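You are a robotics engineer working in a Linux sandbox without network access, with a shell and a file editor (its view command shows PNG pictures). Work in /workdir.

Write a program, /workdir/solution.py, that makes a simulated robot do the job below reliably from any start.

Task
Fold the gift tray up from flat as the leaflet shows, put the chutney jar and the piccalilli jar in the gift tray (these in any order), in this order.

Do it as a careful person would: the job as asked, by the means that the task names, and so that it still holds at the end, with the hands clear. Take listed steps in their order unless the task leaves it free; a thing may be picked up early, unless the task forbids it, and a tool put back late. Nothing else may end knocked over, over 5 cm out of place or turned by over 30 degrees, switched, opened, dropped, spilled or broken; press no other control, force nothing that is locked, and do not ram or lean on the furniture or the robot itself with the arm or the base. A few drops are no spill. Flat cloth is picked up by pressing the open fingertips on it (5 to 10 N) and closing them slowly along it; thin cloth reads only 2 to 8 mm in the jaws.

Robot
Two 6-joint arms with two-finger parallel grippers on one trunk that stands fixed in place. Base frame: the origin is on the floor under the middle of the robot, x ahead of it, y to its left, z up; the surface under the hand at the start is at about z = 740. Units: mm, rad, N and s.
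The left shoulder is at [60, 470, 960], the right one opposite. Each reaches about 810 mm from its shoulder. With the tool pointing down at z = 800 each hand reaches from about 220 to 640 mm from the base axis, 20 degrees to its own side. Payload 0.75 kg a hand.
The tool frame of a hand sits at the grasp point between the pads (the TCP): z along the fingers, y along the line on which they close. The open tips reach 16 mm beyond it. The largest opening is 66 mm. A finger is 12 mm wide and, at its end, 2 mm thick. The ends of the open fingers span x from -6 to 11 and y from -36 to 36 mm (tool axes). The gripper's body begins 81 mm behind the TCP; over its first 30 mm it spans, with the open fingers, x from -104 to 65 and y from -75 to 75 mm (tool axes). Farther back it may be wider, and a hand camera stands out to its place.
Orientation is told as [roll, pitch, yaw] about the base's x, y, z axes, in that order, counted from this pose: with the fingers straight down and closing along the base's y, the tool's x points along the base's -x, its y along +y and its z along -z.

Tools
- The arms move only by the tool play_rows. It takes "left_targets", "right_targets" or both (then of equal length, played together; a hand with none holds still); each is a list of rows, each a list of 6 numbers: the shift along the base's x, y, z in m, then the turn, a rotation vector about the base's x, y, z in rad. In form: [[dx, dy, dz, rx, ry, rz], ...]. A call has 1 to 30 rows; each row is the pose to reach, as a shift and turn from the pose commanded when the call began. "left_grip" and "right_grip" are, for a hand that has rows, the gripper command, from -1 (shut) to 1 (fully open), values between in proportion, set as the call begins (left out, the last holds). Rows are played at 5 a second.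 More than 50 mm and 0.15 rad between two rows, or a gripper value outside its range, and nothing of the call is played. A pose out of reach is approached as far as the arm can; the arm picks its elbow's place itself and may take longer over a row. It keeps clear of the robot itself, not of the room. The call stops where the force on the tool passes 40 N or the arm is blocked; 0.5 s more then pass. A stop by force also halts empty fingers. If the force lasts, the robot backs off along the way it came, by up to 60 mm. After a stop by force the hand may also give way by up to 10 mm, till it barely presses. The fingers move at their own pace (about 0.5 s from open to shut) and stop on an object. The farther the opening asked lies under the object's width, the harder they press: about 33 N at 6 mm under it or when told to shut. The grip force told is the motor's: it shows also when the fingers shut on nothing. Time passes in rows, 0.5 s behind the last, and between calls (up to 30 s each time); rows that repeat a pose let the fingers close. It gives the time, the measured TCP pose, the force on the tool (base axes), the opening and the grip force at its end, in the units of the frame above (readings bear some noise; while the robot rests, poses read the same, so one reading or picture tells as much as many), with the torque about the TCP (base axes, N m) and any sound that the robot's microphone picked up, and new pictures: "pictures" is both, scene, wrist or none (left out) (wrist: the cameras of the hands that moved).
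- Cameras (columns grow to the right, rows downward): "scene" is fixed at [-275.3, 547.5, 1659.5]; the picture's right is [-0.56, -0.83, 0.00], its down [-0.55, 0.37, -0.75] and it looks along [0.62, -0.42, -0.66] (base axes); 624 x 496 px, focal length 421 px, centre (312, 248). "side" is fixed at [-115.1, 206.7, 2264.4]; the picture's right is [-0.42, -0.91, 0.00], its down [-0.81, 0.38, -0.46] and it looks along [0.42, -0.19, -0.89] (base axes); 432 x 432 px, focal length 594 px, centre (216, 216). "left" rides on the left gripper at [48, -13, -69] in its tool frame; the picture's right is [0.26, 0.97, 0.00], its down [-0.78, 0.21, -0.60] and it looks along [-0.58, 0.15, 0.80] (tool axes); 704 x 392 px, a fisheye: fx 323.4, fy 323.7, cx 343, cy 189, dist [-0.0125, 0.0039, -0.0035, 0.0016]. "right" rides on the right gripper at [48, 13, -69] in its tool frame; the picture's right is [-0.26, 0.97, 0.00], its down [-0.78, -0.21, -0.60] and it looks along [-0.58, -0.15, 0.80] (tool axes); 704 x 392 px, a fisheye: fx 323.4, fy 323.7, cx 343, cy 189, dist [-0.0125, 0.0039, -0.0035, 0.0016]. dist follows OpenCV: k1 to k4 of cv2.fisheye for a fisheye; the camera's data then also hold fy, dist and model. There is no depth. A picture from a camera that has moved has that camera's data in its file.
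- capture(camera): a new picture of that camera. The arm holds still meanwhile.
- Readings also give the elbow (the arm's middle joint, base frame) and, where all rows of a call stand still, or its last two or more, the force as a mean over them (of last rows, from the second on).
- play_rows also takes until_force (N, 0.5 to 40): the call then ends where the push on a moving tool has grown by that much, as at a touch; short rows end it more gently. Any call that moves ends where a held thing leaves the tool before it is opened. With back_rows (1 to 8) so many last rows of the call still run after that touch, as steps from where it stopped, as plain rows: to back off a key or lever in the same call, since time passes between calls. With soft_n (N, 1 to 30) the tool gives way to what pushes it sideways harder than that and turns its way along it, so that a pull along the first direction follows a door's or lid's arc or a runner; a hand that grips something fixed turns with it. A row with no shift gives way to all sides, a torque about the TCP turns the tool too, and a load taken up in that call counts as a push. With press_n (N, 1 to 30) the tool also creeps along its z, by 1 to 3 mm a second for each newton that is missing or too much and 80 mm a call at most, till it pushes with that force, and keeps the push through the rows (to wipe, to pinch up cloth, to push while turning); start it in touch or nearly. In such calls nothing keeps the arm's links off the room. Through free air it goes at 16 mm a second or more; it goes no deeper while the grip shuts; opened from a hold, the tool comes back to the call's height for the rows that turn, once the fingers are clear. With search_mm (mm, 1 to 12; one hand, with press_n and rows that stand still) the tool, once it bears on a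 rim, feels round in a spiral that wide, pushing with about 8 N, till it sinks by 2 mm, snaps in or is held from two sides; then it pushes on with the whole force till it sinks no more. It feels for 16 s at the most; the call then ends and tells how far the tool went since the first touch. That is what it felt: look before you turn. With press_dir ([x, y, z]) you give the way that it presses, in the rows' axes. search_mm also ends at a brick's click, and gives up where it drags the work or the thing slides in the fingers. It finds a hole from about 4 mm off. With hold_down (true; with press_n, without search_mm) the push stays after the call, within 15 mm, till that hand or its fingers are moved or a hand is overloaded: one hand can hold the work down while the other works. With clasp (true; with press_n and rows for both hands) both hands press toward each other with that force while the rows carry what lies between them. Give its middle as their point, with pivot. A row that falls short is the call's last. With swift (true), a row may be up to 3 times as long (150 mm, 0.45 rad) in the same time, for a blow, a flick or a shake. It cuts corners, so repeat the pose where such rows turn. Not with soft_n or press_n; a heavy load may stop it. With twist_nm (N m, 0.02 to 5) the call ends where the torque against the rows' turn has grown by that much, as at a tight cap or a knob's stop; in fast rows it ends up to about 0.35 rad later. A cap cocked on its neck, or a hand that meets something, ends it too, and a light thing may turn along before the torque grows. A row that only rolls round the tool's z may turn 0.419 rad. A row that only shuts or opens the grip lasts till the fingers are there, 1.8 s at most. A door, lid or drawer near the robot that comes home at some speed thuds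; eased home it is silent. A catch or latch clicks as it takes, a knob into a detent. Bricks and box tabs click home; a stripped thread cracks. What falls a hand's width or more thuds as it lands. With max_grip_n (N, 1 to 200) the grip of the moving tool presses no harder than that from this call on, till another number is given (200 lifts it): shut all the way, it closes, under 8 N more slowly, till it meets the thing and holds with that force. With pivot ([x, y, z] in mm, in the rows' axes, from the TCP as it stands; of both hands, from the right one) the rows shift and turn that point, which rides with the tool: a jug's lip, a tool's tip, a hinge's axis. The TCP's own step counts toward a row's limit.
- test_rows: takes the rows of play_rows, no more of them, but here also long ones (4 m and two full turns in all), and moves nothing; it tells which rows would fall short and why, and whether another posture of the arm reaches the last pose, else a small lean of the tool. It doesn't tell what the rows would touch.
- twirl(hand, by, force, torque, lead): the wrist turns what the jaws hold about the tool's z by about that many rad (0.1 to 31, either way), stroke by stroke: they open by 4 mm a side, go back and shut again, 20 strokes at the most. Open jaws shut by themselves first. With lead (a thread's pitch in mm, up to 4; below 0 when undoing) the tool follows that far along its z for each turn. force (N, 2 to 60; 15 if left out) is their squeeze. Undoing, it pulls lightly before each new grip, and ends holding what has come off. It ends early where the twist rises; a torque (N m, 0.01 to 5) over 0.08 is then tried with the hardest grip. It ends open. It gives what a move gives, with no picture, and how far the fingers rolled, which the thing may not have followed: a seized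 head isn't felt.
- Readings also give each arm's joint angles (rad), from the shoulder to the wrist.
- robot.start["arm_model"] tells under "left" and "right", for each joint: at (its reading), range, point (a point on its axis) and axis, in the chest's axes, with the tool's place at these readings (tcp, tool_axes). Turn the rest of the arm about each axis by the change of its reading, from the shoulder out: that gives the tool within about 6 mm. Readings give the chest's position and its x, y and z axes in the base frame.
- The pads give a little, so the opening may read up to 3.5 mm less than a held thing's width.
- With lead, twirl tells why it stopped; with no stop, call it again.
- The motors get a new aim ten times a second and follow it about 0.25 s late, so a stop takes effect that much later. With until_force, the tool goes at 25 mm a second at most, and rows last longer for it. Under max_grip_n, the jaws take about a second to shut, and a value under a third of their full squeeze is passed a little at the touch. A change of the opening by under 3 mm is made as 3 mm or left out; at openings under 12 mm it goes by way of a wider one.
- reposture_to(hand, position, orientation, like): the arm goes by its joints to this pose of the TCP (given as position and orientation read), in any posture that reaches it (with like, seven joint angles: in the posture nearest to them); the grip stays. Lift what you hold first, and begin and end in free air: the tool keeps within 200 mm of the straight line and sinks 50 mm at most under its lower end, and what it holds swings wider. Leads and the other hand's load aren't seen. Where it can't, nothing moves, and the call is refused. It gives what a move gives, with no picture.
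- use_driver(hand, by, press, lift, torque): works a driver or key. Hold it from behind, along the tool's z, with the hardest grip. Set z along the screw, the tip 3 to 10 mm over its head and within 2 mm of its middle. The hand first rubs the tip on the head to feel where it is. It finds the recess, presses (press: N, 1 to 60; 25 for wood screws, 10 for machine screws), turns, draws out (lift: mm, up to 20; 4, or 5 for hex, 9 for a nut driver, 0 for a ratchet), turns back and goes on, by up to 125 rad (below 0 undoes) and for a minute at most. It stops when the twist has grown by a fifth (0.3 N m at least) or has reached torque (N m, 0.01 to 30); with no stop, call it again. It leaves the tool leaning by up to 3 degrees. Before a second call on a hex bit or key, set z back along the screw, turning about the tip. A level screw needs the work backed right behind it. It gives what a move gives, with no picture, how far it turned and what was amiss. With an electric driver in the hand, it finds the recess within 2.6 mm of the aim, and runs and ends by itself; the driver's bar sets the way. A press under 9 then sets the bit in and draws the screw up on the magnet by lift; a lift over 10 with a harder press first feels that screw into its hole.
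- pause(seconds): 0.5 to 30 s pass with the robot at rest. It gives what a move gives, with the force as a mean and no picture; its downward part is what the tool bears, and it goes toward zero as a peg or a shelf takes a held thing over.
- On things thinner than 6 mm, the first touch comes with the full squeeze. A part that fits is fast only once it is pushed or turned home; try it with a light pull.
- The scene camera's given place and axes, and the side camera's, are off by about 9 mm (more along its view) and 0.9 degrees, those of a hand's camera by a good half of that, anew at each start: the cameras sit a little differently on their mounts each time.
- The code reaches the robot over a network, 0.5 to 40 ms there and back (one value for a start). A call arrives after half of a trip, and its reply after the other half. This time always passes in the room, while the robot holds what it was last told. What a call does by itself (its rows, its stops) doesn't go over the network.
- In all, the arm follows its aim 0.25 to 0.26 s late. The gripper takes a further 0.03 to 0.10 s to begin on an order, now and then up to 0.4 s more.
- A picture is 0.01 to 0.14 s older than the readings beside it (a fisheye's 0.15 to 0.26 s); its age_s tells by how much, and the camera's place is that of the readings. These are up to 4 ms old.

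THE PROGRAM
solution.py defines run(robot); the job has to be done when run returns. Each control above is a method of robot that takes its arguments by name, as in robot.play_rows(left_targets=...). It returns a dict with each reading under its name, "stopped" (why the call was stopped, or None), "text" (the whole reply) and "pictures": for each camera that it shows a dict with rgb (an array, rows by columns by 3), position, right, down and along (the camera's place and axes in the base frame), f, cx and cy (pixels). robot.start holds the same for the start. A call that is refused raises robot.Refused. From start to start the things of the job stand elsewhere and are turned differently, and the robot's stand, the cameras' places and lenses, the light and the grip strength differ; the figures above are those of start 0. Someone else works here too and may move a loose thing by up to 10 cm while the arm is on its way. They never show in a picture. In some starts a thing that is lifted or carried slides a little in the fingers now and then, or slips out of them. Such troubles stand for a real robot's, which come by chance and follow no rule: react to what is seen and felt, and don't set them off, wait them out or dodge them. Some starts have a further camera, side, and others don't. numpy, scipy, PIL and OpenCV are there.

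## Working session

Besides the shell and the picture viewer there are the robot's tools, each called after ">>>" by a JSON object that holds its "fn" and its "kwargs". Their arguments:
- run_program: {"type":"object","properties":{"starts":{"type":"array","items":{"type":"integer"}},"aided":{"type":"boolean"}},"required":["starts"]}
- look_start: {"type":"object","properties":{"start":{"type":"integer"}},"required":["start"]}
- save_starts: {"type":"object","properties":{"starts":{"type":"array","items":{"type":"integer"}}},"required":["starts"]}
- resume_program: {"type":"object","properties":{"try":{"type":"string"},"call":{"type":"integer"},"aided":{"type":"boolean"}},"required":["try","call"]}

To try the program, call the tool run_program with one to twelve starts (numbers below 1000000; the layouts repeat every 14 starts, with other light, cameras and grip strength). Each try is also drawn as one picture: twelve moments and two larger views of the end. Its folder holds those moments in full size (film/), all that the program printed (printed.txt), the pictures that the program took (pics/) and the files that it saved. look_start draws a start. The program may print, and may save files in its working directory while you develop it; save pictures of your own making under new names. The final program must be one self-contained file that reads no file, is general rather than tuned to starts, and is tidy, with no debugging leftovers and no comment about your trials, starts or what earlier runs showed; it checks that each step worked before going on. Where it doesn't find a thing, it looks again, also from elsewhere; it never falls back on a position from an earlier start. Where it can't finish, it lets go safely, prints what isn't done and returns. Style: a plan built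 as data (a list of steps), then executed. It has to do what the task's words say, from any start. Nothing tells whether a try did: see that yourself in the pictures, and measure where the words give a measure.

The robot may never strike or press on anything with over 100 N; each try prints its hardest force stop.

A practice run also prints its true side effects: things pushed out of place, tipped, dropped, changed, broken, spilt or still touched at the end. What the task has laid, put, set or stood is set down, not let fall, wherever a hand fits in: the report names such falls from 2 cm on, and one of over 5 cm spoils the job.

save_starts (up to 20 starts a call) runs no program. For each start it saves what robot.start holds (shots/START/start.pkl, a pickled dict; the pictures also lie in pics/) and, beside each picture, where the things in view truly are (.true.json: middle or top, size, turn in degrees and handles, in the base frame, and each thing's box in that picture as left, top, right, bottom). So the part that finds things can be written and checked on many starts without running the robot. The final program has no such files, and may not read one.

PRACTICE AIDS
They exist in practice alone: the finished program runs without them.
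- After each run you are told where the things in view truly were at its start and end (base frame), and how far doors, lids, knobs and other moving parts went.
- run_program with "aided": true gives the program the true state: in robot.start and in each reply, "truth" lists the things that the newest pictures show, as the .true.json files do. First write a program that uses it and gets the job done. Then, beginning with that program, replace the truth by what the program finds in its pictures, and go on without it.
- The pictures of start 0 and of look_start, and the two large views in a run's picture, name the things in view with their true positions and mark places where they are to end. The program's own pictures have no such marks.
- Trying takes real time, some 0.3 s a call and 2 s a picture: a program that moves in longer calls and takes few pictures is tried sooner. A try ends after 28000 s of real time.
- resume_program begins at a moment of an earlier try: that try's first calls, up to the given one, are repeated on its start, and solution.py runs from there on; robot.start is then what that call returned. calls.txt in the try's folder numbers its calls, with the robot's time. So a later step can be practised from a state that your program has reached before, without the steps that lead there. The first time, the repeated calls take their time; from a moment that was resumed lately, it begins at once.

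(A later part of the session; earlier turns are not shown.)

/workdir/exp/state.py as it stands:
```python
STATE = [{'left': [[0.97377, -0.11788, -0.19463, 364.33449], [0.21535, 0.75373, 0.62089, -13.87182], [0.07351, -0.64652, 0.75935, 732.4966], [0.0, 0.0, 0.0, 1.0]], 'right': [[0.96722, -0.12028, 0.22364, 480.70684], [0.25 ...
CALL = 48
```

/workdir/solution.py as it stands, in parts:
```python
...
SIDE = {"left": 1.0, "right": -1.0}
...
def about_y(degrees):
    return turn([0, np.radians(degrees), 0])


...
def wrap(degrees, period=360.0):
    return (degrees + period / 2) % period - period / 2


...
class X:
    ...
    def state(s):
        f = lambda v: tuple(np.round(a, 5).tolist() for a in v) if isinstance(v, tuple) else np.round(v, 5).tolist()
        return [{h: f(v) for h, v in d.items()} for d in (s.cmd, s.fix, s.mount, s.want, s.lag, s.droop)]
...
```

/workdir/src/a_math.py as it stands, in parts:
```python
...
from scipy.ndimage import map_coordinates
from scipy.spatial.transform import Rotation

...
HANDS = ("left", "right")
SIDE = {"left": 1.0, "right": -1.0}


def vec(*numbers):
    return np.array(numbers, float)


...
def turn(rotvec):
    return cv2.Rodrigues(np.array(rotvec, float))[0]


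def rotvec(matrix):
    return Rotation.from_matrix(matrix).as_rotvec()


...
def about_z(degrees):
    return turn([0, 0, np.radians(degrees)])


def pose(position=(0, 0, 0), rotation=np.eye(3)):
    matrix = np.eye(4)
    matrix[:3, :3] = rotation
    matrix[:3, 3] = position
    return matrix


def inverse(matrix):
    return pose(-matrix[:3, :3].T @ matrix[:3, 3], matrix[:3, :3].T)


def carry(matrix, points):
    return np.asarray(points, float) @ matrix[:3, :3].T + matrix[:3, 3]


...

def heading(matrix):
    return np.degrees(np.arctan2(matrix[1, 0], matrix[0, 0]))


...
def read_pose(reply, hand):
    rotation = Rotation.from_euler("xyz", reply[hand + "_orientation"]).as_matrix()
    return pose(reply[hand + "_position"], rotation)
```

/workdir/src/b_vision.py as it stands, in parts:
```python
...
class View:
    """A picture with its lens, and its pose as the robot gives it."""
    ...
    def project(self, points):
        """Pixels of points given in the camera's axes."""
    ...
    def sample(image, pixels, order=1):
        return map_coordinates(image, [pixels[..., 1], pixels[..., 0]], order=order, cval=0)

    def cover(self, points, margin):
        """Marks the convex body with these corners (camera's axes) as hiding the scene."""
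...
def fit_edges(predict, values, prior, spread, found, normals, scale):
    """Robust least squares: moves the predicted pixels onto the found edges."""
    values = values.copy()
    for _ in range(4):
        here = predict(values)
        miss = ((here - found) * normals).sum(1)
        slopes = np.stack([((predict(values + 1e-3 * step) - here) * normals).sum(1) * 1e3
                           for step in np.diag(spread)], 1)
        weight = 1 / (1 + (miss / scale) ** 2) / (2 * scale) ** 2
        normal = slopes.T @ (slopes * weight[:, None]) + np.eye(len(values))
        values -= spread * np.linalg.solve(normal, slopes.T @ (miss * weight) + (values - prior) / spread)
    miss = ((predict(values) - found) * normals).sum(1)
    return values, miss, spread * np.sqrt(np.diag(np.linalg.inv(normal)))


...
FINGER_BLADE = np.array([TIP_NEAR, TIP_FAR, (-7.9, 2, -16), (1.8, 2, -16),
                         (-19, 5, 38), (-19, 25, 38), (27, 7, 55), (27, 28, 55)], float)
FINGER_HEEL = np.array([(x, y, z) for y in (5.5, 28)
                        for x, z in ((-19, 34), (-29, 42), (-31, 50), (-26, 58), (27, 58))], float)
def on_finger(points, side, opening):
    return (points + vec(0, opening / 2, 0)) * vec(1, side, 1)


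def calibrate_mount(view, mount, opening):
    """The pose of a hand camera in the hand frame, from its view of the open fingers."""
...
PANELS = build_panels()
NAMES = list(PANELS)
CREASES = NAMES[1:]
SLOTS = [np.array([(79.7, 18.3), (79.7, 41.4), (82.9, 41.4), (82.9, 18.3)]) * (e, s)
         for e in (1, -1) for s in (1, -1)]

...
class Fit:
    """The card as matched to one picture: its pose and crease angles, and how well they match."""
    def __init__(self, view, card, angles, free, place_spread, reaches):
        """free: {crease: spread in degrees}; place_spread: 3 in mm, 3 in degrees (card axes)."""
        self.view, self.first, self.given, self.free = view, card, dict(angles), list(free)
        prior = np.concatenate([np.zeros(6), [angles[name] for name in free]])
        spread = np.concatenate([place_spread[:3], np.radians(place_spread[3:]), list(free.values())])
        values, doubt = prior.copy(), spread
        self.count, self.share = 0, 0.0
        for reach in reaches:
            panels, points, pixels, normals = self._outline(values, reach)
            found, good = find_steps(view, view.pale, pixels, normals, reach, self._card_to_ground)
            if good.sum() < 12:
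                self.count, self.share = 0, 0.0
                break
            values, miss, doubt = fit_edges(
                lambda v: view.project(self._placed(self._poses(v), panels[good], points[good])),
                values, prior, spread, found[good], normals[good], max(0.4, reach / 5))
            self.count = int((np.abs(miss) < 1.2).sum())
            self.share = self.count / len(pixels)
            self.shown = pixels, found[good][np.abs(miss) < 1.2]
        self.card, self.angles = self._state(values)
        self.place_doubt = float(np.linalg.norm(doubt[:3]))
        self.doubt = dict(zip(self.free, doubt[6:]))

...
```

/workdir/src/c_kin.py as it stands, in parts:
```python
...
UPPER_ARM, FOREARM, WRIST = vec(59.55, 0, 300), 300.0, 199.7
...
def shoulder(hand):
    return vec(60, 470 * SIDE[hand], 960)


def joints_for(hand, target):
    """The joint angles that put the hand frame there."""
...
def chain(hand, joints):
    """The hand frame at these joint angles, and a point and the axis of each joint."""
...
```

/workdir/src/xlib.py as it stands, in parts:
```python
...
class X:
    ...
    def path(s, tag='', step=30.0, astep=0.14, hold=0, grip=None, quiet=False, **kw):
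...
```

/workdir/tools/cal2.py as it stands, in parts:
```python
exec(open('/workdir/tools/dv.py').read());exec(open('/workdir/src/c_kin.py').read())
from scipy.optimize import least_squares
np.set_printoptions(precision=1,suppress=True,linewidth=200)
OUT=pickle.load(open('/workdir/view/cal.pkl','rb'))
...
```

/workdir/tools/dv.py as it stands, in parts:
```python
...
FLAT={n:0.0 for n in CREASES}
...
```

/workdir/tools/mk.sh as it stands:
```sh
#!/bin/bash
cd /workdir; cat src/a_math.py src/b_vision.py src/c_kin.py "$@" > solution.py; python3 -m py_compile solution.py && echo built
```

View /workdir/view/a.png

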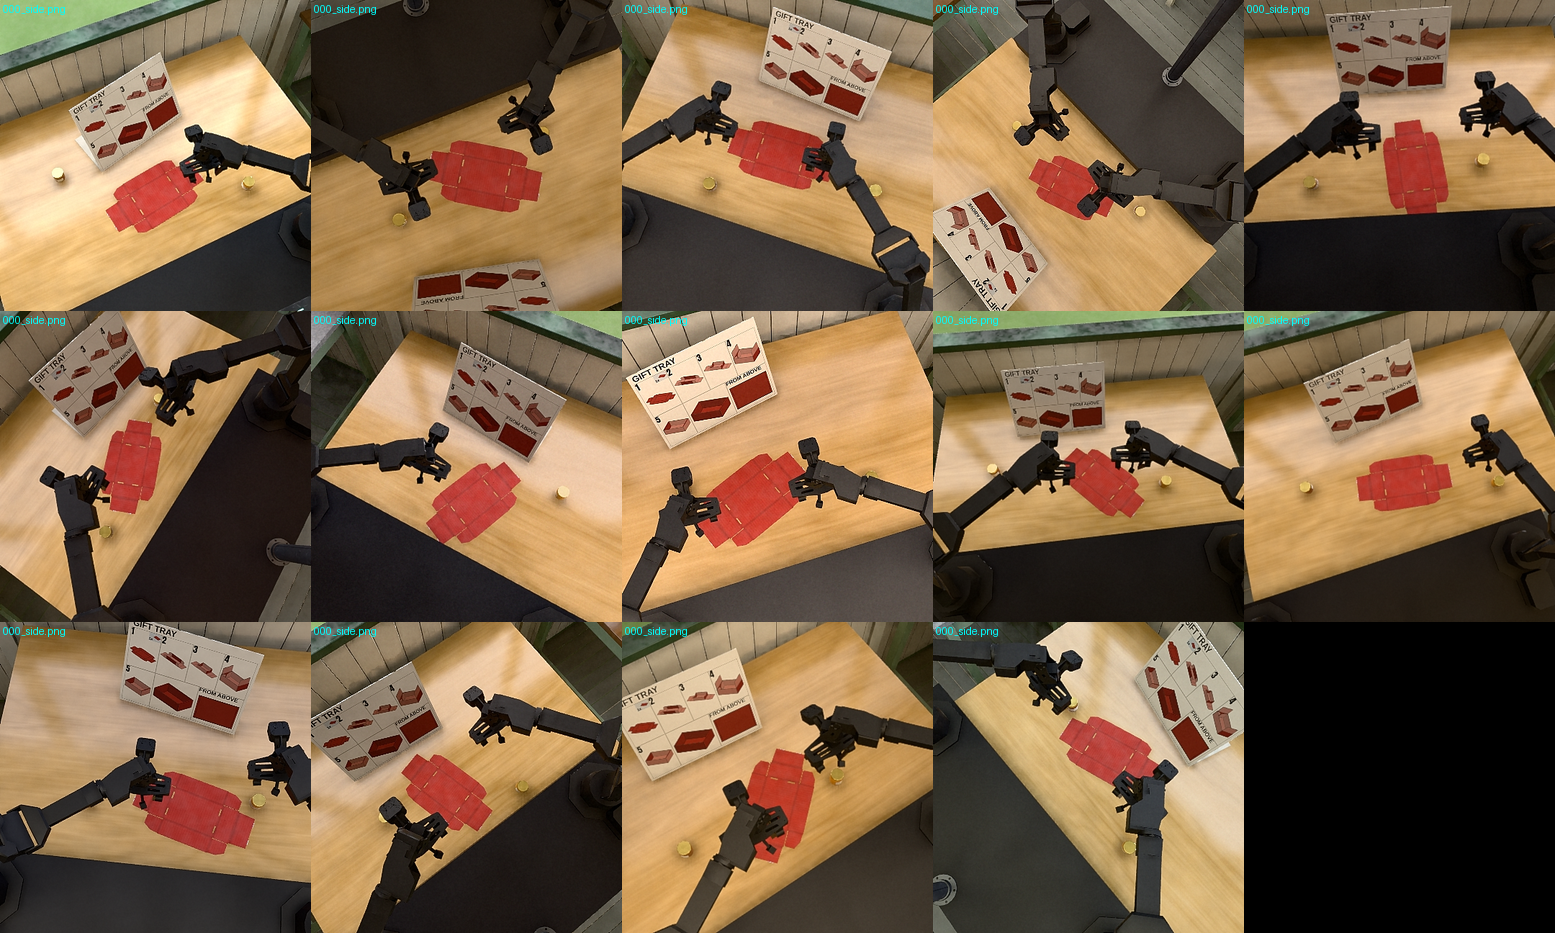

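```bash
cd /workdir && python3 - <<'EOF'
s=open('src/b_vision.py').read()
s=s.replace("""    return values, miss, spread * np.sqrt(np.diag(np.linalg.inv(normal)))""","""    return values, miss, np.linalg.inv(normal) * np.outer(spread, spread)""")
s=s.replace("values, doubt = prior.copy(), spread\n","values, covariance = prior.copy(), np.diag(spread ** 2)\n")
s=s.replace("values, miss, doubt = fit_edges(\n","values, miss, covariance = fit_edges(\n")
s=s.replace("""        self.place_doubt = float(np.linalg.norm(doubt[:3]))
        self.doubt = dict(zip(self.free, doubt[6:]))""","""        self.covariance = covariance[:6, :6]
        self.place_doubt = float(np.sqrt(np.trace(covariance[:3, :3])))
        self.doubt = dict(zip(self.free, np.sqrt(np.diag(covariance)[6:])))""")
s=s.replace("CREASES = NAMES[1:]\n","CREASES = NAMES[1:]\nFLAT = dict.fromkeys(CREASES, 0.0)\n")
s+='''

def on_table(x, y, degrees):
    return pose((x, y, TABLE), about_z(degrees))


def laid_flat(card):
    return on_table(card[0, 3], card[1, 3], heading(card))


def search_blank(views):
    """Where the flat blank best matches the red seen on the table: its pose and the match (0 to 1)."""
    cell, corner = 5.0, vec(-100, -600)
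    grid = np.stack(np.meshgrid(np.arange(220), np.arange(240)), -1) * cell + corner
    grid = np.concatenate([grid, np.full_like(grid[..., :1], TABLE)], -1)
    votes = np.zeros(grid.shape[:2], np.float32)
    for view in views:
        placed = carry(inverse(view.pose), grid)
        pixels = view.project(placed)
        known = (view.sample(view.usable, pixels, 0) > 0) & (view.sample(view.red, pixels) > 70)
        known &= placed[..., 2] > 0.3 * np.linalg.norm(placed, axis=-1)
        votes += known * np.where(view.sample(view.pale, pixels) < 0.46, 1, -1)
    votes = np.clip(votes, -1, 1)
    best = (0.0, None)
    for degrees in range(0, 180, 3):
        shape = np.zeros((101, 101), np.uint8)
        for _, _, _, outline in PANELS.values():
            cv2.fillConvexPoly(shape, np.rint(outline @ about_z(degrees)[:2, :2].T / cell + 50).astype(np.int32), 1)
        rim = cv2.dilate(shape, np.ones((17, 17))) - shape
        template = (shape / shape.sum() - rim / rim.sum()).astype(np.float32) / 2
        _, match, _, spot = cv2.minMaxLoc(cv2.matchTemplate(votes, template, cv2.TM_CCORR))
        if match > best[0]:
            best = (match, on_table(*((vec(*spot) + 50) * cell + corner), degrees))
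    return best[1], best[0]
'''
open('src/b_vision.py','w').write(s)
s=open('src/a_math.py').read()
s=s.replace('SIDE = {"left": 1.0, "right": -1.0}\n','SIDE = {"left": 1, "right": -1}\nOTHER = {"left": "right", "right": "left"}\nTABLE = 740.0\n')
s=s.replace("from scipy.spatial.transform","from scipy.optimize import least_squares\nfrom scipy.spatial.transform")
s=s.replace('''def heading(matrix):''','''def unnudge(matrix):
    return np.concatenate([matrix[:3, 3], rotvec(matrix[:3, :3])])


def shifted(matrix, *shift):
    return pose(matrix[:3, 3] + shift, matrix[:3, :3])


def heading(matrix):''')
open('src/a_math.py','w').write(s)
EOF
cat > src/d_rig.py <<'EOF'


# ----------------------------------------------------------------------------
# Moving and looking. Poses given to the rig are true ones: it makes up for the
# offsets of the joint readings, the joints' friction and the arm's droop.
# ----------------------------------------------------------------------------

OPEN = 66.0
JOINT_SLACK = vec(2.7, 11.5, 7, 2, 3, 0) / 1000  # how far each joint trails its aim


class Trouble(Exception):
    """Something did not go as planned."""


class Arm:
    def __init__(self, hand, reply):
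        self.hand = hand
        self.offsets = np.zeros(6)  # true joint angles less the readings
        self.droop = vec(-4, 0, -2.5)  # outward, sideways, up
        self.mount = None
        self.restart(reply)

    def restart(self, reply):
        """After a stop the robot's command is the pose that it reads."""
        self.command = read_pose(reply, self.hand)
        self.joints, self.lag = joints_for(self.hand, self.command), np.zeros(6)

    def aim(self):
        return chain(self.hand, self.joints + self.offsets)[0]

    def true_pose(self, reply):
        return chain(self.hand, joints_for(self.hand, read_pose(reply, self.hand)) + self.offsets)[0]

    def lead(self, target):
        """The next command, such that the hand comes to the target."""
        joints = joints_for(self.hand, target) - self.offsets
        self.lag = np.clip(self.lag + 5 * (joints - self.joints), -JOINT_SLACK, JOINT_SLACK)
        self.joints = joints
        plain, points, axes = chain(self.hand, joints)
        extra = self.lag @ np.cross(axes, plain[:3, 3] - points) - turn([0, 0, joints[0]]) @ self.droop
        return shifted(plain, *extra)

    def learn_droop(self, reply):
        miss = read_pose(reply, self.hand)[:3, 3] - chain(self.hand, self.joints)[0][:3, 3]
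        self.droop = self.droop + 0.7 * np.clip(turn([0, 0, -self.joints[0]]) @ miss, -6, 6)


def row_count(start, end, pace):
    angle = np.linalg.norm(rotvec(end[:3, :3] @ start[:3, :3].T))
    return int(np.ceil(max(np.linalg.norm(end[:3, 3] - start[:3, 3]) / pace, angle / 0.13, 1e-3)))


def straight(start, end, count):
    spin = rotvec(end[:3, :3] @ start[:3, :3].T)
    return [pose(start[:3, 3] + (end[:3, 3] - start[:3, 3]) * share, turn(spin * share) @ start[:3, :3])
            for share in np.arange(1, count + 1) / count]


def swing(hand, start, end):
    """Poses from start to end on which the joints turn evenly and the hand's height does too."""
    first, last = joints_for(hand, start), joints_for(hand, end)
    count = int(np.ceil(np.abs(last - first).max() / 0.04)) + 1
    fine = []
    for share in np.arange(1, count + 1) / count:
        here = chain(hand, first + (last - first) * share)[0]
        fine.append(pose(start[:3, 3] + (end[:3, 3] - start[:3, 3]) * share, here[:3, :3]))
    kept = [start]
    for here, following in zip(fine, fine[1:]):
        if row_count(kept[-1], following, 28) > 1:
            kept.append(here)
    return kept[1:] + [end]


class Rig:
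    def __init__(self, robot):
        self.robot, self.reply = robot, robot.start
        self.arms = {hand: Arm(hand, self.reply) for hand in HANDS}

    def now(self, hand):
        return self.arms[hand].true_pose(self.reply)

    def aim(self, hand):
        return self.arms[hand].aim()

    def opening(self, hand):
        return self.reply[hand + "_gripper_width"]

    def move(self, paths, pace=28, rest=1, grip=None, **options):
        """Plays {hand: [poses]} together, pose by pose, at `pace` mm a row.

        grip is {hand: opening in mm}. Returns why the move stopped, or None.
        """
        rows = {hand: [self.aim(hand)] for hand in paths}
        for index in range(max(map(len, paths.values()))):
            goals = {hand: path[min(index, len(path) - 1)] for hand, path in paths.items()}
            count = max(row_count(rows[hand][-1], goals[hand], pace) for hand in paths)
            for hand in paths:
                rows[hand] += straight(rows[hand][-1], goals[hand], count)
        for hand in paths:
            rows[hand] = rows[hand][1:] + rows[hand][-1:] * rest
            if min(reach_margin(hand, row) for row in rows[hand]) < 0:
                raise Trouble(f"the {hand} hand cannot reach there")
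        total, pictures = len(rows[hand]), options.pop("pictures", None)
        for first in range(0, total, 30):
            call = dict(options, **({"pictures": pictures} if pictures and first + 30 >= total else {}))
            for hand in paths:
                arm, begin = self.arms[hand], self.arms[hand].command
                commands = [arm.lead(row) for row in rows[hand][first:first + 30]]
                call[hand + "_targets"] = [[*((row[:3, 3] - begin[:3, 3]) / 1000).tolist(),
                                            *rotvec(row[:3, :3] @ begin[:3, :3].T).tolist()] for row in commands]
                arm.command = commands[-1]
                if grip and hand in grip:
                    call[hand + "_grip"] = 2 * grip[hand] / OPEN - 1
            self.reply = self.robot.play_rows(**call)
            stop = self.reply["stopped"] or ("out of reach" if "out of reach" in self.reply["text"] else None)
            if stop:
                for hand in paths:
                    self.arms[hand].restart(self.reply)
                return stop
        return None

    def travel(self, goals, **options):
        """Takes hands through free air to {hand: pose or [poses]}."""
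        paths = {}
        for hand, goal in goals.items():
            stations = [self.aim(hand)] + (goal if isinstance(goal, list) else [goal])
            paths[hand] = [row for leg in zip(stations, stations[1:]) for row in swing(hand, *leg)]
        stop = self.move(paths, **options)
        if stop:
            raise Trouble(f"a move through free air was stopped: {stop}")
        for hand in goals:
            self.arms[hand].learn_droop(self.reply)

    def grip(self, hand, opening, **options):
        self.move({hand: [self.aim(hand)]}, grip={hand: opening}, **options)
        return self.opening(hand)

    def wait(self, seconds):
        self.reply = self.robot.pause(seconds=seconds)

    def view(self, hand):
        """A picture of that hand's camera, placed where it truly is, with the fingers masked."""
        arm = self.arms[hand]
        pictures = self.reply.get("pictures") or {}
        view = View(pictures.get(hand) or self.robot.capture(camera=hand)["pictures"][hand])
        given = inverse(read_pose(self.reply, hand)) @ view.pose
        if arm.mount is None:
            arm.mount = calibrate_mount(view, given, self.opening(hand))
        view.mount = given if arm.mount is None else arm.mount
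        view.pose = self.now(hand) @ view.mount
        for side in (1, -1):
            for part in (FINGER_BLADE, FINGER_HEEL):
                view.cover(carry(inverse(view.mount), on_finger(part, side, self.opening(hand))), 3)
        return view


def solve_offsets(sightings, card):
    """The joint offsets of both arms, and the card's pose, from sightings of the still card.

    A sighting is (hand, joint readings, the card in the hand frame, its covariance).
    """
    spread = np.tile(np.radians([1.2, 1.2, 1.5, 3.5, 3.5, 3.5]), 2)
    roughness = np.diag(np.concatenate([[0.7] * 3, np.radians([0.3] * 3)]) ** 2)

    def misses(values):
        offsets = dict(zip(HANDS, (values[:12] * spread).reshape(2, 6)))
        place, result = on_table(*values[12:]), [values[:12]]
        for hand, joints, seen, covariance in sightings:
            here = chain(hand, joints + offsets[hand])[0]
            miss = unnudge(inverse(here @ seen) @ place)
            result.append(np.linalg.solve(np.linalg.cholesky(covariance + roughness), miss))
            result.append((here[:3, 3] - chain(hand, joints)[0][:3, 3]) / 12)
        return np.concatenate(result)

    first = np.concatenate([np.zeros(12), card[:2, 3], [heading(card)]])
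    values = least_squares(misses, least_squares(misses, first).x, loss="soft_l1", f_scale=2).x
    return dict(zip(HANDS, (values[:12] * spread).reshape(2, 6))), on_table(*values[12:])
EOF
cat >> src/c_kin.py <<'EOF'


def reach_margin(hand, target):
    """How far the pose is from the arm's limits, in mm (a degree counts as 4 mm)."""
    wrist = target[:3, 3] + WRIST * target[:3, 2] - shoulder(hand)
    joints = joints_for(hand, target)
    angles = min(1.2 - joints[1], 3.0 - abs(joints[3]), joints[4] - 0.12, 2.15 - joints[4], 3.0 - abs(joints[5]))
    return min(594 - np.linalg.norm(wrist), 4 * np.degrees(angles))
EOF
cat > tools/cal3.py <<'EOF'
exec(open('/workdir/tools/dv.py').read())
for f in ('c_kin','d_rig'): exec(open(f'/workdir/src/{f}.py').read())
np.set_printoptions(precision=1,suppress=True,linewidth=200)
rng=np.random.default_rng(0)
for d in sorted(glob.glob('/workdir/runs/011_*')):
    L=pickle.load(open(d+'/log.pkl','rb'))
    g=[t for t in L[0]['r']['truth'] if t['name']=='gift tray'][0]; K=on_table(*g['centre'][:2],g['yaw'])
    class R: start=L[0]['r']
    rig=Rig(R); rig.reply=L[1]['r']; t=time.time()
    card,m=search_blank([rig.view(h) for h in HANDS]); print(d,m,card[:2,3],heading(card),g['centre'],g['yaw'],time.time()-t)
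    S={h:[] for h in HANDS}
    for l in L[1:]:
        if 'left' not in l['r'].get('pictures',{}): continue
        rig.reply=l['r']
        for h in HANDS:
            f=Fit(rig.view(h),card,FLAT,{},vec(25,25,15,4,4,6),(40,25,15,8,5,3,2))
            if f.count>70 and f.share>.7: S[h].append((h,joints_for(h,read_pose(l['r'],h)),inverse(rig.now(h))@f.card,f.covariance))
    for n in (2,3,4,6):
        E=[]
        for rep in range(4):
            t=time.time()
            off,c=solve_offsets([S[h][i] for h in HANDS for i in [0]+list(rng.choice(np.arange(1,len(S[h])),n-1,replace=False))],card)
            E.append([np.linalg.norm((chain(h,q+off[h])[0]@Z@inverse(c)@chain(h,q+off[h])[0])[:3,3]-chain(h,q+off[h])[0][:3,3]) for h in HANDS for _,q,Z,_ in S[h]])
        print(n,len(S['left']),len(S['right']),np.mean(E,1),np.max(E,1),c[:2,3],round(heading(c),1),round(time.time()-t,2))
EOF
python3 tools/cal3.py
```

```text
/workdir/runs/011_start0 0.7642252445220947 [450. -40.] 102.0 [451.0, -65.0, 741.0] 98.0 0.12666606903076172
2 12 16 [1.4 1.9 1.5 1.6] [3.2 4.7 2.7 4. ] [450.5 -74.8] 96.5 0.14
3 12 16 [1.4 1.1 1.5 1.7] [3.3 2.7 3.3 4.8] [449.9 -75.1] 96.4 0.19
4 12 16 [1.3 1.5 1.2 1.2] [3.8 3.4 3.  3. ] [450.2 -74.4] 96.5 0.23
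6 12 16 [1.4 1.1 1.3 1.3] [3.4 3.2 3.6 3.4] [449.7 -73.5] 96.5 0.35
/workdir/runs/011_start11 0.6983139514923096 [395. -30.] 9.0 [401.0, -32.0, 741.0] 16.0 0.08840703964233398
2 15 14 [1.1 1.1 1.  1. ] [2.2 2.7 2.  1.9] [401.2 -31.1] 16.2 0.13
3 15 14 [1.  0.9 0.9 0.9] [2.1 1.9 1.9 1.8] [400.9 -31.4] 16.5 0.15
4 15 14 [1.  1.  0.9 0.9] [2.  2.  1.7 1.9] [399.9 -30.4] 16.5 0.2
6 15 14 [1.  0.9 0.9 0.9] [2.  2.  2.1 2.1] [399.9 -30.1] 16.6 0.39
/workdir/runs/011_start5 0.6976069211959839 [405. -15.] 111.0 [403.0, -1.0, 741.0] 113.0 0.09241843223571777
2 16 15 [2.2 1.7 2.1 2.5] [4.2 4.1 4.  4.4] [406.3  -2. ] 112.9 0.12
3 16 15 [1.5 2.  1.4 2.2] [2.6 3.9 2.7 3.8] [403.9  -0.1] 113.3 0.2
4 16 15 [1.7 1.2 1.3 1.5] [3.3 2.1 2.1 2.4] [406.    1.3] 113.2 0.24
6 16 15 [1.3 1.3 1.2 1.2] [2.2 2.3 2.3 2.3] [406.6  -0.3] 113.3 0.38
```

```bash
cd /workdir && cat > src/e_job.py <<'EOF'


# ----------------------------------------------------------------------------
# The job's state, and looking
# ----------------------------------------------------------------------------


def fingertip_at(point, rotation, side=0, opening=0.0):
    """The hand pose that has one fingertip (side 1 or -1), or the middle of both, at a point."""
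    return pose(np.asarray(point, float) - rotation @ vec(-3, side * opening / 2, -16), rotation)


def overview(hand, y=0.0):
    return pose((400, y + 200 * SIDE[hand], 950), about_z(-50 * SIDE[hand]))


class Job:
    def __init__(self, robot):
        self.rig = Rig(robot)
        self.card = None
        self.angles = dict(FLAT)

    def survey(self):
        """Finds the flat blank and, from several looks at it, the arms' joint offsets."""
        rig = self.rig
        rig.travel({hand: overview(hand) for hand in HANDS}, grip=dict.fromkeys(HANDS, OPEN), pictures="wrist")
        card, match = search_blank([rig.view(hand) for hand in HANDS])
        if match < 0.45:
            raise Trouble("the flat tray is not in sight")
        x, y = np.clip(card[:2, 3], (380, -50), (420, 50))
        sightings = []
        for stance in (None, (-10, 130, 850, -60, 15, 0), (0, 110, 835, -85, 40, 0), (-40, 115, 835, -90, 45, 90)):
            if stance:
                dx, dy, z, yaw, tilt, roll = stance
                rig.travel({hand: pose((x + dx, y + dy * s, z), about_z(yaw * s) @ about_y(-tilt) @ about_z(roll * s))
                            for hand, s in SIDE.items()}, pictures="wrist")
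            for hand in HANDS:
                fit = Fit(rig.view(hand), card, FLAT, {}, vec(25, 25, 15, 4, 4, 6), (40, 25, 15, 8, 5, 3, 2))
                if fit.count >= 50 and fit.share > 0.7:
                    sightings.append((hand, joints_for(hand, read_pose(rig.reply, hand)),
                                      inverse(rig.now(hand)) @ fit.card, fit.covariance))
            offsets, card = solve_offsets(sightings, card)
            for hand in HANDS:
                rig.arms[hand].offsets = offsets[hand]
        self.card = card
        self.sightings = sightings

    def look(self, hand, free=(), shift=6.0):
        """Matches the card to that hand's picture; keeps its place and the free creases' angles."""
        fit = Fit(self.rig.view(hand), self.card, self.angles, dict(free), vec(shift, shift, 1, 0.4, 0.4, shift / 2),
                  (30, 18, 10, 5, 3, 2) if shift > 3 else (12, 6, 3, 2))
        if fit.count >= 25 and fit.share > 0.6:
            self.card, self.angles = laid_flat(fit.card), fit.angles
        return fit
EOF
cat > src/lab.py <<'EOF'

# ---- development harness (not part of the final program) ----
import pickle, base64, traceback, time as _time
np.set_printoptions(precision=1, suppress=True, linewidth=220)
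Rx, Ry, Rz = about_x, about_y, about_z
LOG, MARKS, OUT = [], [], []
def say(*a): OUT.append(' '.join(str(x) for x in a))
class Spy:
    def __init__(s, robot, n): s.robot, s.n, s.start, s.Refused, s.job, s.T = robot, n, robot.start, robot.Refused, None, {}
    def __getattr__(s, name):
        f = getattr(s.robot, name)
        def call(**kw):
            r = f(**kw); s.n += 1
            if r.get('truth'): s.T = {t['name'].replace('gift tray ', ''): t for t in r['truth']}
            keep = {k: v for k, v in r.items() if k != 'pictures'}
            keep['pictures'] = {c: {**p, 'rgb': cv2.imencode('.png', np.asarray(p['rgb']))[1]} for c, p in (r.get('pictures') or {}).items()}
            LOG.append(dict(n=s.n, name=name, kw=kw, r=keep, state=snapshot(s.job), line=len(OUT)))
            return r
        return call
def snapshot(job):
    return pickle.dumps(({k: v for k, v in job.__dict__.items() if k not in ('rig', 'sightings')}, {h: a.__dict__ for h, a in job.rig.arms.items()},
                         {k: v for k, v in job.rig.reply.items() if k not in ('pictures', 'truth', 'arm_model')}))
def mark(job, tag):
    MARKS.append((tag, job.rig.robot.n, snapshot(job))); say('##', tag, 'call', job.rig.robot.n, 't=%.0f' % job.rig.reply['time'])
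def begin(robot):
    R = globals().get('RESUME')
    spy = Spy(robot, R[1] if R else 0); job = Job(spy); spy.job = job
    if R:
        a, b, c = pickle.loads(base64.b64decode(R[2])); job.__dict__.update(a); job.rig.reply = c
        for h in HANDS: job.rig.arms[h].__dict__.update(b[h])
    return job
SHORT = {'front wall': 'W-', 'back wall': 'W+', 'left front ear': 'e--', 'left back ear': 'e-+', 'right front ear': 'e+-', 'right back ear': 'e++',
         'left outer wall': 'E-', 'right outer wall': 'E+', 'left wall top': 'T-', 'right wall top': 'T+', 'left inner wall': 'F-', 'right inner wall': 'F+'}
def truth(job, tag='', cam=None):
    spy = job.rig.robot
    if cam: spy.capture(camera=cam)
    T = spy.T; g = T.get('gift tray', {})
    say('   T', spy.n, tag, g.get('centre'), g.get('yaw'), g.get('tilt'), ' '.join('%s=%.0f' % (k, T[n]['now']) for n, k in SHORT.items() if n in T and abs(T[n]['now']) > .5))
    return {k: T[n]['now'] for n, k in SHORT.items() if n in T}
def tell(job, tag, hand, frame=None, side=0):
    rig = job.rig; F = inverse(job.card if frame is None else frame); t = vec(-3, side * rig.opening(hand) / 2, -16)
    say('  ', rig.robot.n, tag, hand[0], 'tip', carry(F @ rig.now(hand), t), 'aim', carry(F @ rig.aim(hand), t), 'F', F[:3, :3] @ rig.reply[hand + '_contact_force'], 'w', rig.opening(hand),
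        rig.reply['stopped'] or '', ' '.join(l for l in rig.reply['text'].split('\n') if 'sound' in l or 'click' in l or 'hear' in l))
def run(robot):
    job = begin(robot)
    try: experiment(job)
    except Exception: say(traceback.format_exc()); print(traceback.format_exc()[-300:])
    finally:
        pickle.dump((LOG, MARKS), open('log.pkl', 'wb')); open('out.txt', 'w').write('\n'.join(OUT) + '\n')
EOF
cat > tools/mk.sh <<'EOF'
#!/bin/bash
# usage: mk.sh [exp/state.py] exp/eN.py   (development build)
cd /workdir; cat src/[a-k]_*.py src/lab.py "$@" > solution.py; python3 -m py_compile solution.py && echo built
EOF
cat > tools/st.py <<'EOF'
# usage: st.py RUNDIR_PREFIX TAG  -> exp/state.py
import pickle,sys,glob,base64
d=glob.glob('/workdir/runs/%s*'%sys.argv[1]); assert len(d)==1,d; d=d[0]
L,M=pickle.load(open(d+'/log.pkl','rb')); m=[m for m in M if m[0]==sys.argv[2]][-1]
open('/workdir/exp/state.py','w').write('\nRESUME = %r\n'%((m[0],m[1],base64.b64encode(m[2]).decode()),)); print(d.replace('/workdir/',''),'call',m[1])
EOF
cat > exp/e7.py <<'EOF'
def experiment(job):
    rig = job.rig
    job.survey(); mark(job, 'survey'); truth(job); say(job.card[:3, 3], heading(job.card), [(s[0][0]) for s in job.sightings], [np.degrees(a.offsets) for a in rig.arms.values()])
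    rig.travel({h: pose((390, 150 * s, 900), Rz(-70 * s) @ Ry(-20)) for h, s in SIDE.items()})
    is_wall = abs(wrap(heading(job.card), 180)) < 45
    edge = 108 if is_wall else 193.1
    for hand in ('right', 'left'):
        s, other = SIDE[hand], OTHER[hand]
        k = min((0, 90, 180, 270), key=lambda k: abs(wrap(heading(job.card) + k - 90 * s)))
        F = job.card @ pose((0, 0, 0), Rz(k))
        hx = -10 if is_wall else 40
        hold = lambda z: F @ fingertip_at((hx, 0, z), Ry(-30))
        T = lambda x, z, th: F @ fingertip_at((x, 0, z), Ry(th) @ Rz(-90 * s), s, 66)
        if reach_margin(other, hold(-18)) < 0: say('no hold'); continue
        rig.travel({hand: T(edge + 10, 70, 40), other: hold(70)}, grip={other: 40, hand: 66})
        rig.move({other: [hold(12), hold(-18)]}, pace=10); tell(job, 'hold', other, F)
        for th, push, press in ((25, 6, 2), (40, 6, 2), (40, 12, 2), (55, 3, 2), (55, 6, 2), (55, 12, 2), (55, 20, 2)):
            rig.travel({hand: [T(edge + 10, 30, th), T(edge + 10, 12, th)]}, pictures='wrist')
            f = job.look(hand, shift=8); F = job.card @ pose((0, 0, 0), Rz(k)); say('== tilt', th, 'push', push, f.count, '%.2f' % f.share, job.card[:3, 3], '%.1f' % heading(job.card))
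            rig.move({hand: [T(edge + 7, -press, th), T(edge - push, -press, th)]}, pace=4); tell(job, 'in', hand, F, s)
            rig.move({hand: [T(edge - push, 6, th)]}, pace=1.5, pictures='wrist'); tell(job, 'lift', hand, F, s); t = truth(job)
            rig.move({hand: [T(edge + 12, 12, th)]}, pace=8, pictures='wrist'); t = truth(job, 'released')
        rig.move({other: [hold(70)], hand: [T(edge + 12, 70, 55)]})
        rig.travel({h: pose((390, 150 * s_, 900), Rz(-70 * s_) @ Ry(-20)) for h, s_ in SIDE.items()}, grip={other: 66}, pictures='wrist'); job.look(hand)
EOF
tools/mk.sh exp/e7.py
```

```text
built
```

>>> {"fn": "run_program", "kwargs": {"starts": [11,4,3], "aided": true}}

```text
start 11: the program ran to its end; ended at 143 s after 69 calls; force stops 4, the hardest at 40 N; side effects: none; picture: runs/012_start11/film.png
truly, at the start (base frame, mm): gift tray middle [401.0, -32.0, 741.0], turned 16.0 degrees; chutney jar middle [456.0, 213.0, 762.0], turned 161.0 degrees; gift tray inside top [400.0, -28.0, 742.0], turned 16.0 degrees; piccalilli jar middle [236.0, -280.0, 762.0], turned -87.0 degrees; gift tray front wall middle [424.0, -111.0, 741.0], turned to -0.0 degrees (shut 90.0, open 0.0); gift tray left front ear middle [320.0, -139.0, 741.0], turned to -0.0 degrees (shut 90.0, open 0.0); gift tray right front ear middle [527.0, -79.0, 741.0], turned to -0.0 degrees (shut 90.0, open 0.0); gift tray left outer wall middle [294.0, -63.0, 741.0], turned to 0.0 degrees (shut 90.0, open 0.0); gift tray left back ear middle [276.0, 16.0, 741.0], turned to 0.0 degrees (shut 90.0, open 0.0); gift tray left wall top middle [267.0, -71.0, 741.0], turned to -0.0 degrees (shut 90.0, open 0.0); gift tray back wall middle [379.0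, 47.0, 741.0], turned to -0.0 degrees (shut 90.0, open 0.0); gift tray left inner wall middle [240.0, -78.0, 741.0], turned to -0.0 degrees (shut 90.0, open 0.0); gift tray right outer wall middle [509.0, -1.0, 741.0], turned to 0.0 degrees (shut 90.0, open 0.0); gift tray right wall top middle [536.0, 7.0, 741.0], turned to -0.0 degrees (shut 90.0, open 0.0); gift tray right inner wall middle [563.0, 15.0, 741.0], turned to -0.0 degrees (shut 90.0, open 0.0); gift tray right back ear middle [483.0, 76.0, 741.0], turned to -0.0 degrees (shut 90.0, open 0.0)
truly, at the end (base frame, mm): gift tray middle [427.0, -65.0, 741.0], turned 17.0 degrees; chutney jar middle [456.0, 213.0, 762.0], turned 161.0 degrees; gift tray inside top [426.0, -61.0, 742.0], turned 17.0 degrees; piccalilli jar middle [236.0, -280.0, 762.0], turned -87.0 degrees; gift tray front wall middle [451.0, -143.0, 741.0], turned to 0.2 degrees (shut 90.0, open 0.0); gift tray left front ear middle [348.0, -174.0, 741.0], turned to 0.3 degrees (shut 90.0, open 0.0); gift tray back wall middle [402.0, 14.0, 741.0], turned to -0.0 degrees (shut 90.0, open 0.0); gift tray left outer wall middle [320.0, -98.0, 741.0], turned to 0.0 degrees (shut 90.0, open 0.0); gift tray left wall top middle [293.0, -106.0, 741.0], turned to 0.0 degrees (shut 90.0, open 0.0); gift tray right back ear middle [506.0, 44.0, 741.0], turned to 0.3 degrees (shut 90.0, open 0.0); gift tray left inner wall middle [266.0, -115.0, 741.0], turned to -0.0 degrees (shut 90.0, open 0.0); gift tray right front ear middle [554.0, -109.0, 741.0], turned to 0.1 degrees (shut 90.0, open 0.0); gift tray left back ear middle [300.0, -20.0, 741.0], turned to 0.4 degrees (shut 90.0, open 0.0); gift tray right outer wall middle [534.0, -31.0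, 741.0], turned to 0.0 degrees (shut 90.0, open 0.0); gift tray right wall top middle [561.0, -23.0, 741.0], turned to -0.0 degrees (shut 90.0, open 0.0); gift tray right inner wall middle [587.0, -15.0, 741.0], turned to -0.0 degrees (shut 90.0, open 0.0)
truly, parts that move: gift tray front wall turns from 90 (shut) to 0 (open) degrees: -0 at the start, -0 to 0.5 on the way, 0.2 at the end; gift tray left front ear turns from 90 (shut) to 0 (open) degrees: -0 at the start, -0 to 0.3 on the way, 0.3 at the end; gift tray right front ear turns from 90 (shut) to 0 (open) degrees: -0 at the start, -0 to 0.1 on the way, 0.1 at the end; gift tray left outer wall turns from 90 (shut) to 0 (open) degrees: 0 at the start, 0 to 0.2 on the way, 0 at the end; gift tray left back ear turns from 90 (shut) to 0 (open) degrees: 0 at the start, 0 to 0.4 on the way, 0.4 at the end; gift tray left wall top turns from 90 (shut) to 0 (open) degrees: -0 at the start, -0 to -0 on the way, 0 at the end; gift tray back wall turns from 90 (shut) to 0 (open) degrees: -0 at the start, -0.1 to 0.2 on the way, -0 at the end; gift tray left inner wall turns from 90 (shut) to 0 (open) degrees: -0 at the start, -0 to -0 on the way, -0 at the end

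start 4: the program ran to its end; ended at 147 s after 69 calls; force stops 6, the hardest at 44 N; side effects: none; picture: runs/012_start4/film.png
truly, at the start (base frame, mm): gift tray middle [349.0, -135.0, 741.0], turned 5.0 degrees; chutney jar middle [310.0, 237.0, 762.0], turned -15.0 degrees; gift tray inside top [349.0, -131.0, 742.0], turned 5.0 degrees; piccalilli jar middle [361.0, -379.0, 762.0], turned -94.0 degrees; gift tray front wall middle [357.0, -217.0, 741.0], turned to -0.0 degrees (shut 90.0, open 0.0); gift tray right front ear middle [464.0, -205.0, 741.0], turned to -0.0 degrees (shut 90.0, open 0.0); gift tray back wall middle [342.0, -53.0, 741.0], turned to -0.0 degrees (shut 90.0, open 0.0); gift tray right back ear middle [449.0, -45.0, 741.0], turned to -0.0 degrees (shut 90.0, open 0.0); gift tray left front ear middle [249.0, -225.0, 741.0], turned to -0.0 degrees (shut 90.0, open 0.0); gift tray left back ear middle [235.0, -65.0, 741.0], turned to 0.0 degrees (shut 90.0, open 0.0); gift tray right outer wall middle [461.0, -125.0, 741.0], turned to 0.0 degrees (shut 90.0, open 0.0); gift tray right wall top middle [489.0, -122.0, 741.0], turned to -0.0 degrees (shut 90.0, open 0.0); gift tray right inner wall middle [517.0, -120.0, 741.0], turned to -0.0 degrees (shut 90.0, open 0.0); gift tray left outer wall middle [238.0, -145.0, 741.0], turned to 0.0 degrees (shut 90.0, open 0.0); gift tray left wall top middle [210.0, -148.0, 741.0], turned to -0.0 degrees (shut 90.0, open 0.0); gift tray left inner wall middle [182.0, -150.0, 741.0], turned to -0.0 degrees (shut 90.0, open 0.0)
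truly, at the end (base frame, mm): gift tray middle [363.0, -147.0, 741.0], turned -2.0 degrees; chutney jar middle [310.0, 237.0, 762.0], turned -15.0 degrees; gift tray inside top [363.0, -143.0, 742.0], turned -2.0 degrees; piccalilli jar middle [367.0, -404.0, 761.0], turned -168.0 degrees; gift tray right outer wall middle [475.0, -151.0, 741.0], turned to 0.0 degrees (shut 90.0, open 0.0); gift tray front wall middle [360.0, -229.0, 741.0], turned to 0.2 degrees (shut 90.0, open 0.0); gift tray back wall middle [366.0, -65.0, 741.0], turned to 0.0 degrees (shut 90.0, open 0.0); gift tray right wall top middle [503.0, -152.0, 741.0], turned to -0.0 degrees (shut 90.0, open 0.0); gift tray right front ear middle [467.0, -231.0, 741.0], turned to 0.0 degrees (shut 90.0, open 0.0); gift tray right back ear middle [473.0, -70.0, 741.0], turned to 0.1 degrees (shut 90.0, open 0.0); gift tray left outer wall middle [251.0, -143.0, 741.0], turned to 0.1 degrees (shut 90.0, open 0.0); gift tray right inner wall middle [531.0, -153.0, 741.0], turned to -0.0 degrees (shut 90.0, open 0.0); gift tray left back ear middle [258.0, -62.0, 741.0], turned to 0.3 degrees (shut 90.0, open 0.0); gift tray left front ear middle [252.0, -223.0, 741.0], turned to 0.0 degrees (shut 90.0, open 0.0); gift tray left wall top middle [222.0, -142.0, 741.0], turned to 0.0 degrees (shut 90.0, open 0.0); gift tray left inner wall middle [195.0, -141.0, 741.0], turned to 0.0 degrees (shut 90.0, open 0.0)
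truly, parts that move: gift tray front wall turns from 90 (shut) to 0 (open) degrees: -0 at the start, -0 to 0.2 on the way, 0.2 at the end; gift tray right front ear turns from 90 (shut) to 0 (open) degrees: -0 at the start, -0 to -0 on the way, 0 at the end; gift tray back wall turns from 90 (shut) to 0 (open) degrees: -0 at the start, -0 to 0.2 on the way, 0 at the end; gift tray right back ear turns from 90 (shut) to 0 (open) degrees: -0 at the start, -0 to 0.1 on the way, 0.1 at the end; gift tray left front ear turns from 90 (shut) to 0 (open) degrees: -0 at the start, -0 to -0 on the way, 0 at the end; gift tray left back ear turns from 90 (shut) to 0 (open) degrees: 0 at the start, 0 to 0.3 on the way, 0.3 at the end; gift tray right outer wall turns from 90 (shut) to 0 (open) degrees: 0 at the start, 0 to 0.2 on the way, 0 at the end; gift tray right wall top turns from 90 (shut) to 0 (open) degrees: -0 at the start, -0 to -0 on the way, -0 at the end

start 3: the program ran to its end; ended at 75 s after 37 calls; force stops 0; side effects: none; picture: runs/012_start3/film.png
truly, at the start (base frame, mm): gift tray middle [434.0, 49.0, 741.0], turned 111.0 degrees; chutney jar middle [289.0, 323.0, 762.0], turned 83.0 degrees; gift tray inside top [430.0, 48.0, 742.0], turned 111.0 degrees; piccalilli jar middle [427.0, -315.0, 762.0], turned -78.0 degrees; gift tray left back ear middle [397.0, -80.0, 741.0], turned to 0.0 degrees (shut 90.0, open 0.0); gift tray right back ear middle [320.0, 121.0, 741.0], turned to -0.0 degrees (shut 90.0, open 0.0); gift tray back wall middle [357.0, 20.0, 741.0], turned to -0.0 degrees (shut 90.0, open 0.0); gift tray right outer wall middle [394.0, 154.0, 741.0], turned to 0.0 degrees (shut 90.0, open 0.0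); gift tray right wall top middle [384.0, 180.0, 741.0], turned to -0.0 degrees (shut 90.0, open 0.0); gift tray left wall top middle [484.0, -82.0, 741.0], turned to -0.0 degrees (shut 90.0, open 0.0); gift tray left outer wall middle [473.0, -56.0, 741.0], turned to 0.0 degrees (shut 90.0, open 0.0); gift tray right inner wall middle [374.0, 206.0, 741.0], turned to -0.0 degrees (shut 90.0, open 0.0); gift tray left inner wall middle [493.0, -108.0, 741.0], turned to -0.0 degrees (shut 90.0, open 0.0); gift tray right front ear middle [471.0, 178.0, 741.0], turned to -0.0 degrees (shut 90.0, open 0.0); gift tray front wall middle [510.0, 78.0, 741.0], turned to -0.0 degrees (shut 90.0, open 0.0); gift tray left front ear middle [547.0, -23.0, 741.0], turned to -0.0 degrees (shut 90.0, open 0.0)
truly, at the end (base frame, mm): gift tray middle [440.0, 41.0, 741.0], turned 111.0 degrees; chutney jar middle [289.0, 323.0, 762.0], turned 83.0 degrees; gift tray inside top [437.0, 40.0, 742.0], turned 111.0 degrees; piccalilli jar middle [427.0, -315.0, 762.0], turned -78.0 degrees; gift tray right outer wall middle [401.0, 146.0, 741.0], turned to 0.0 degrees (shut 90.0, open 0.0); gift tray right wall top middle [390.0, 172.0, 741.0], turned to 0.0 degrees (shut 90.0, open 0.0); gift tray right inner wall middle [380.0, 198.0, 741.0], turned to 0.0 degrees (shut 90.0, open 0.0); gift tray left back ear middle [404.0, -88.0, 741.0], turned to 0.0 degrees (shut 90.0, open 0.0); gift tray right back ear middle [327.0, 113.0, 741.0], turned to 0.2 degrees (shut 90.0, open 0.0); gift tray right front ear middle [477.0, 170.0, 741.0], turned to 0.2 degrees (shut 90.0, open 0.0); gift tray left inner wall middle [500.0, -116.0, 741.0], turned to 0.0 degrees (shut 90.0, open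 0.0); gift tray left wall top middle [490.0, -90.0, 741.0], turned to -0.0 degrees (shut 90.0, open 0.0); gift tray left outer wall middle [480.0, -64.0, 741.0], turned to 0.1 degrees (shut 90.0, open 0.0); gift tray back wall middle [364.0, 12.0, 741.0], turned to 0.1 degrees (shut 90.0, open 0.0); gift tray front wall middle [517.0, 70.0, 741.0], turned to 0.2 degrees (shut 90.0, open 0.0); gift tray left front ear middle [554.0, -31.0, 741.0], turned to 0.0 degrees (shut 90.0, open 0.0)
truly, parts that move: gift tray left back ear turns from 90 (shut) to 0 (open) degrees: 0 at the start, 0 to 0 on the way, 0 at the end; gift tray right back ear turns from 90 (shut) to 0 (open) degrees: -0 at the start, -0 to 0.2 on the way, 0.2 at the end; gift tray back wall turns from 90 (shut) to 0 (open) degrees: -0 at the start, -0 to 0.1 on the way, 0.1 at the end; gift tray right outer wall turns from 90 (shut) to 0 (open) degrees: 0 at the start, 0 to 0.1 on the way, 0 at the end; gift tray right wall top turns from 90 (shut) to 0 (open) degrees: -0 at the start, -0 to -0 on the way, 0 at the end; gift tray left wall top turns from 90 (shut) to 0 (open) degrees: -0 at the start, -0.1 to -0 on the way, -0 at the end; gift tray left outer wall turns from 90 (shut) to 0 (open) degrees: 0 at the start, 0 to 0.2 on the way, 0.1 at the end; gift tray right inner wall turns from 90 (shut) to 0 (open) degrees: -0 at the start, -0 to -0 on the way, 0 at the end
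```

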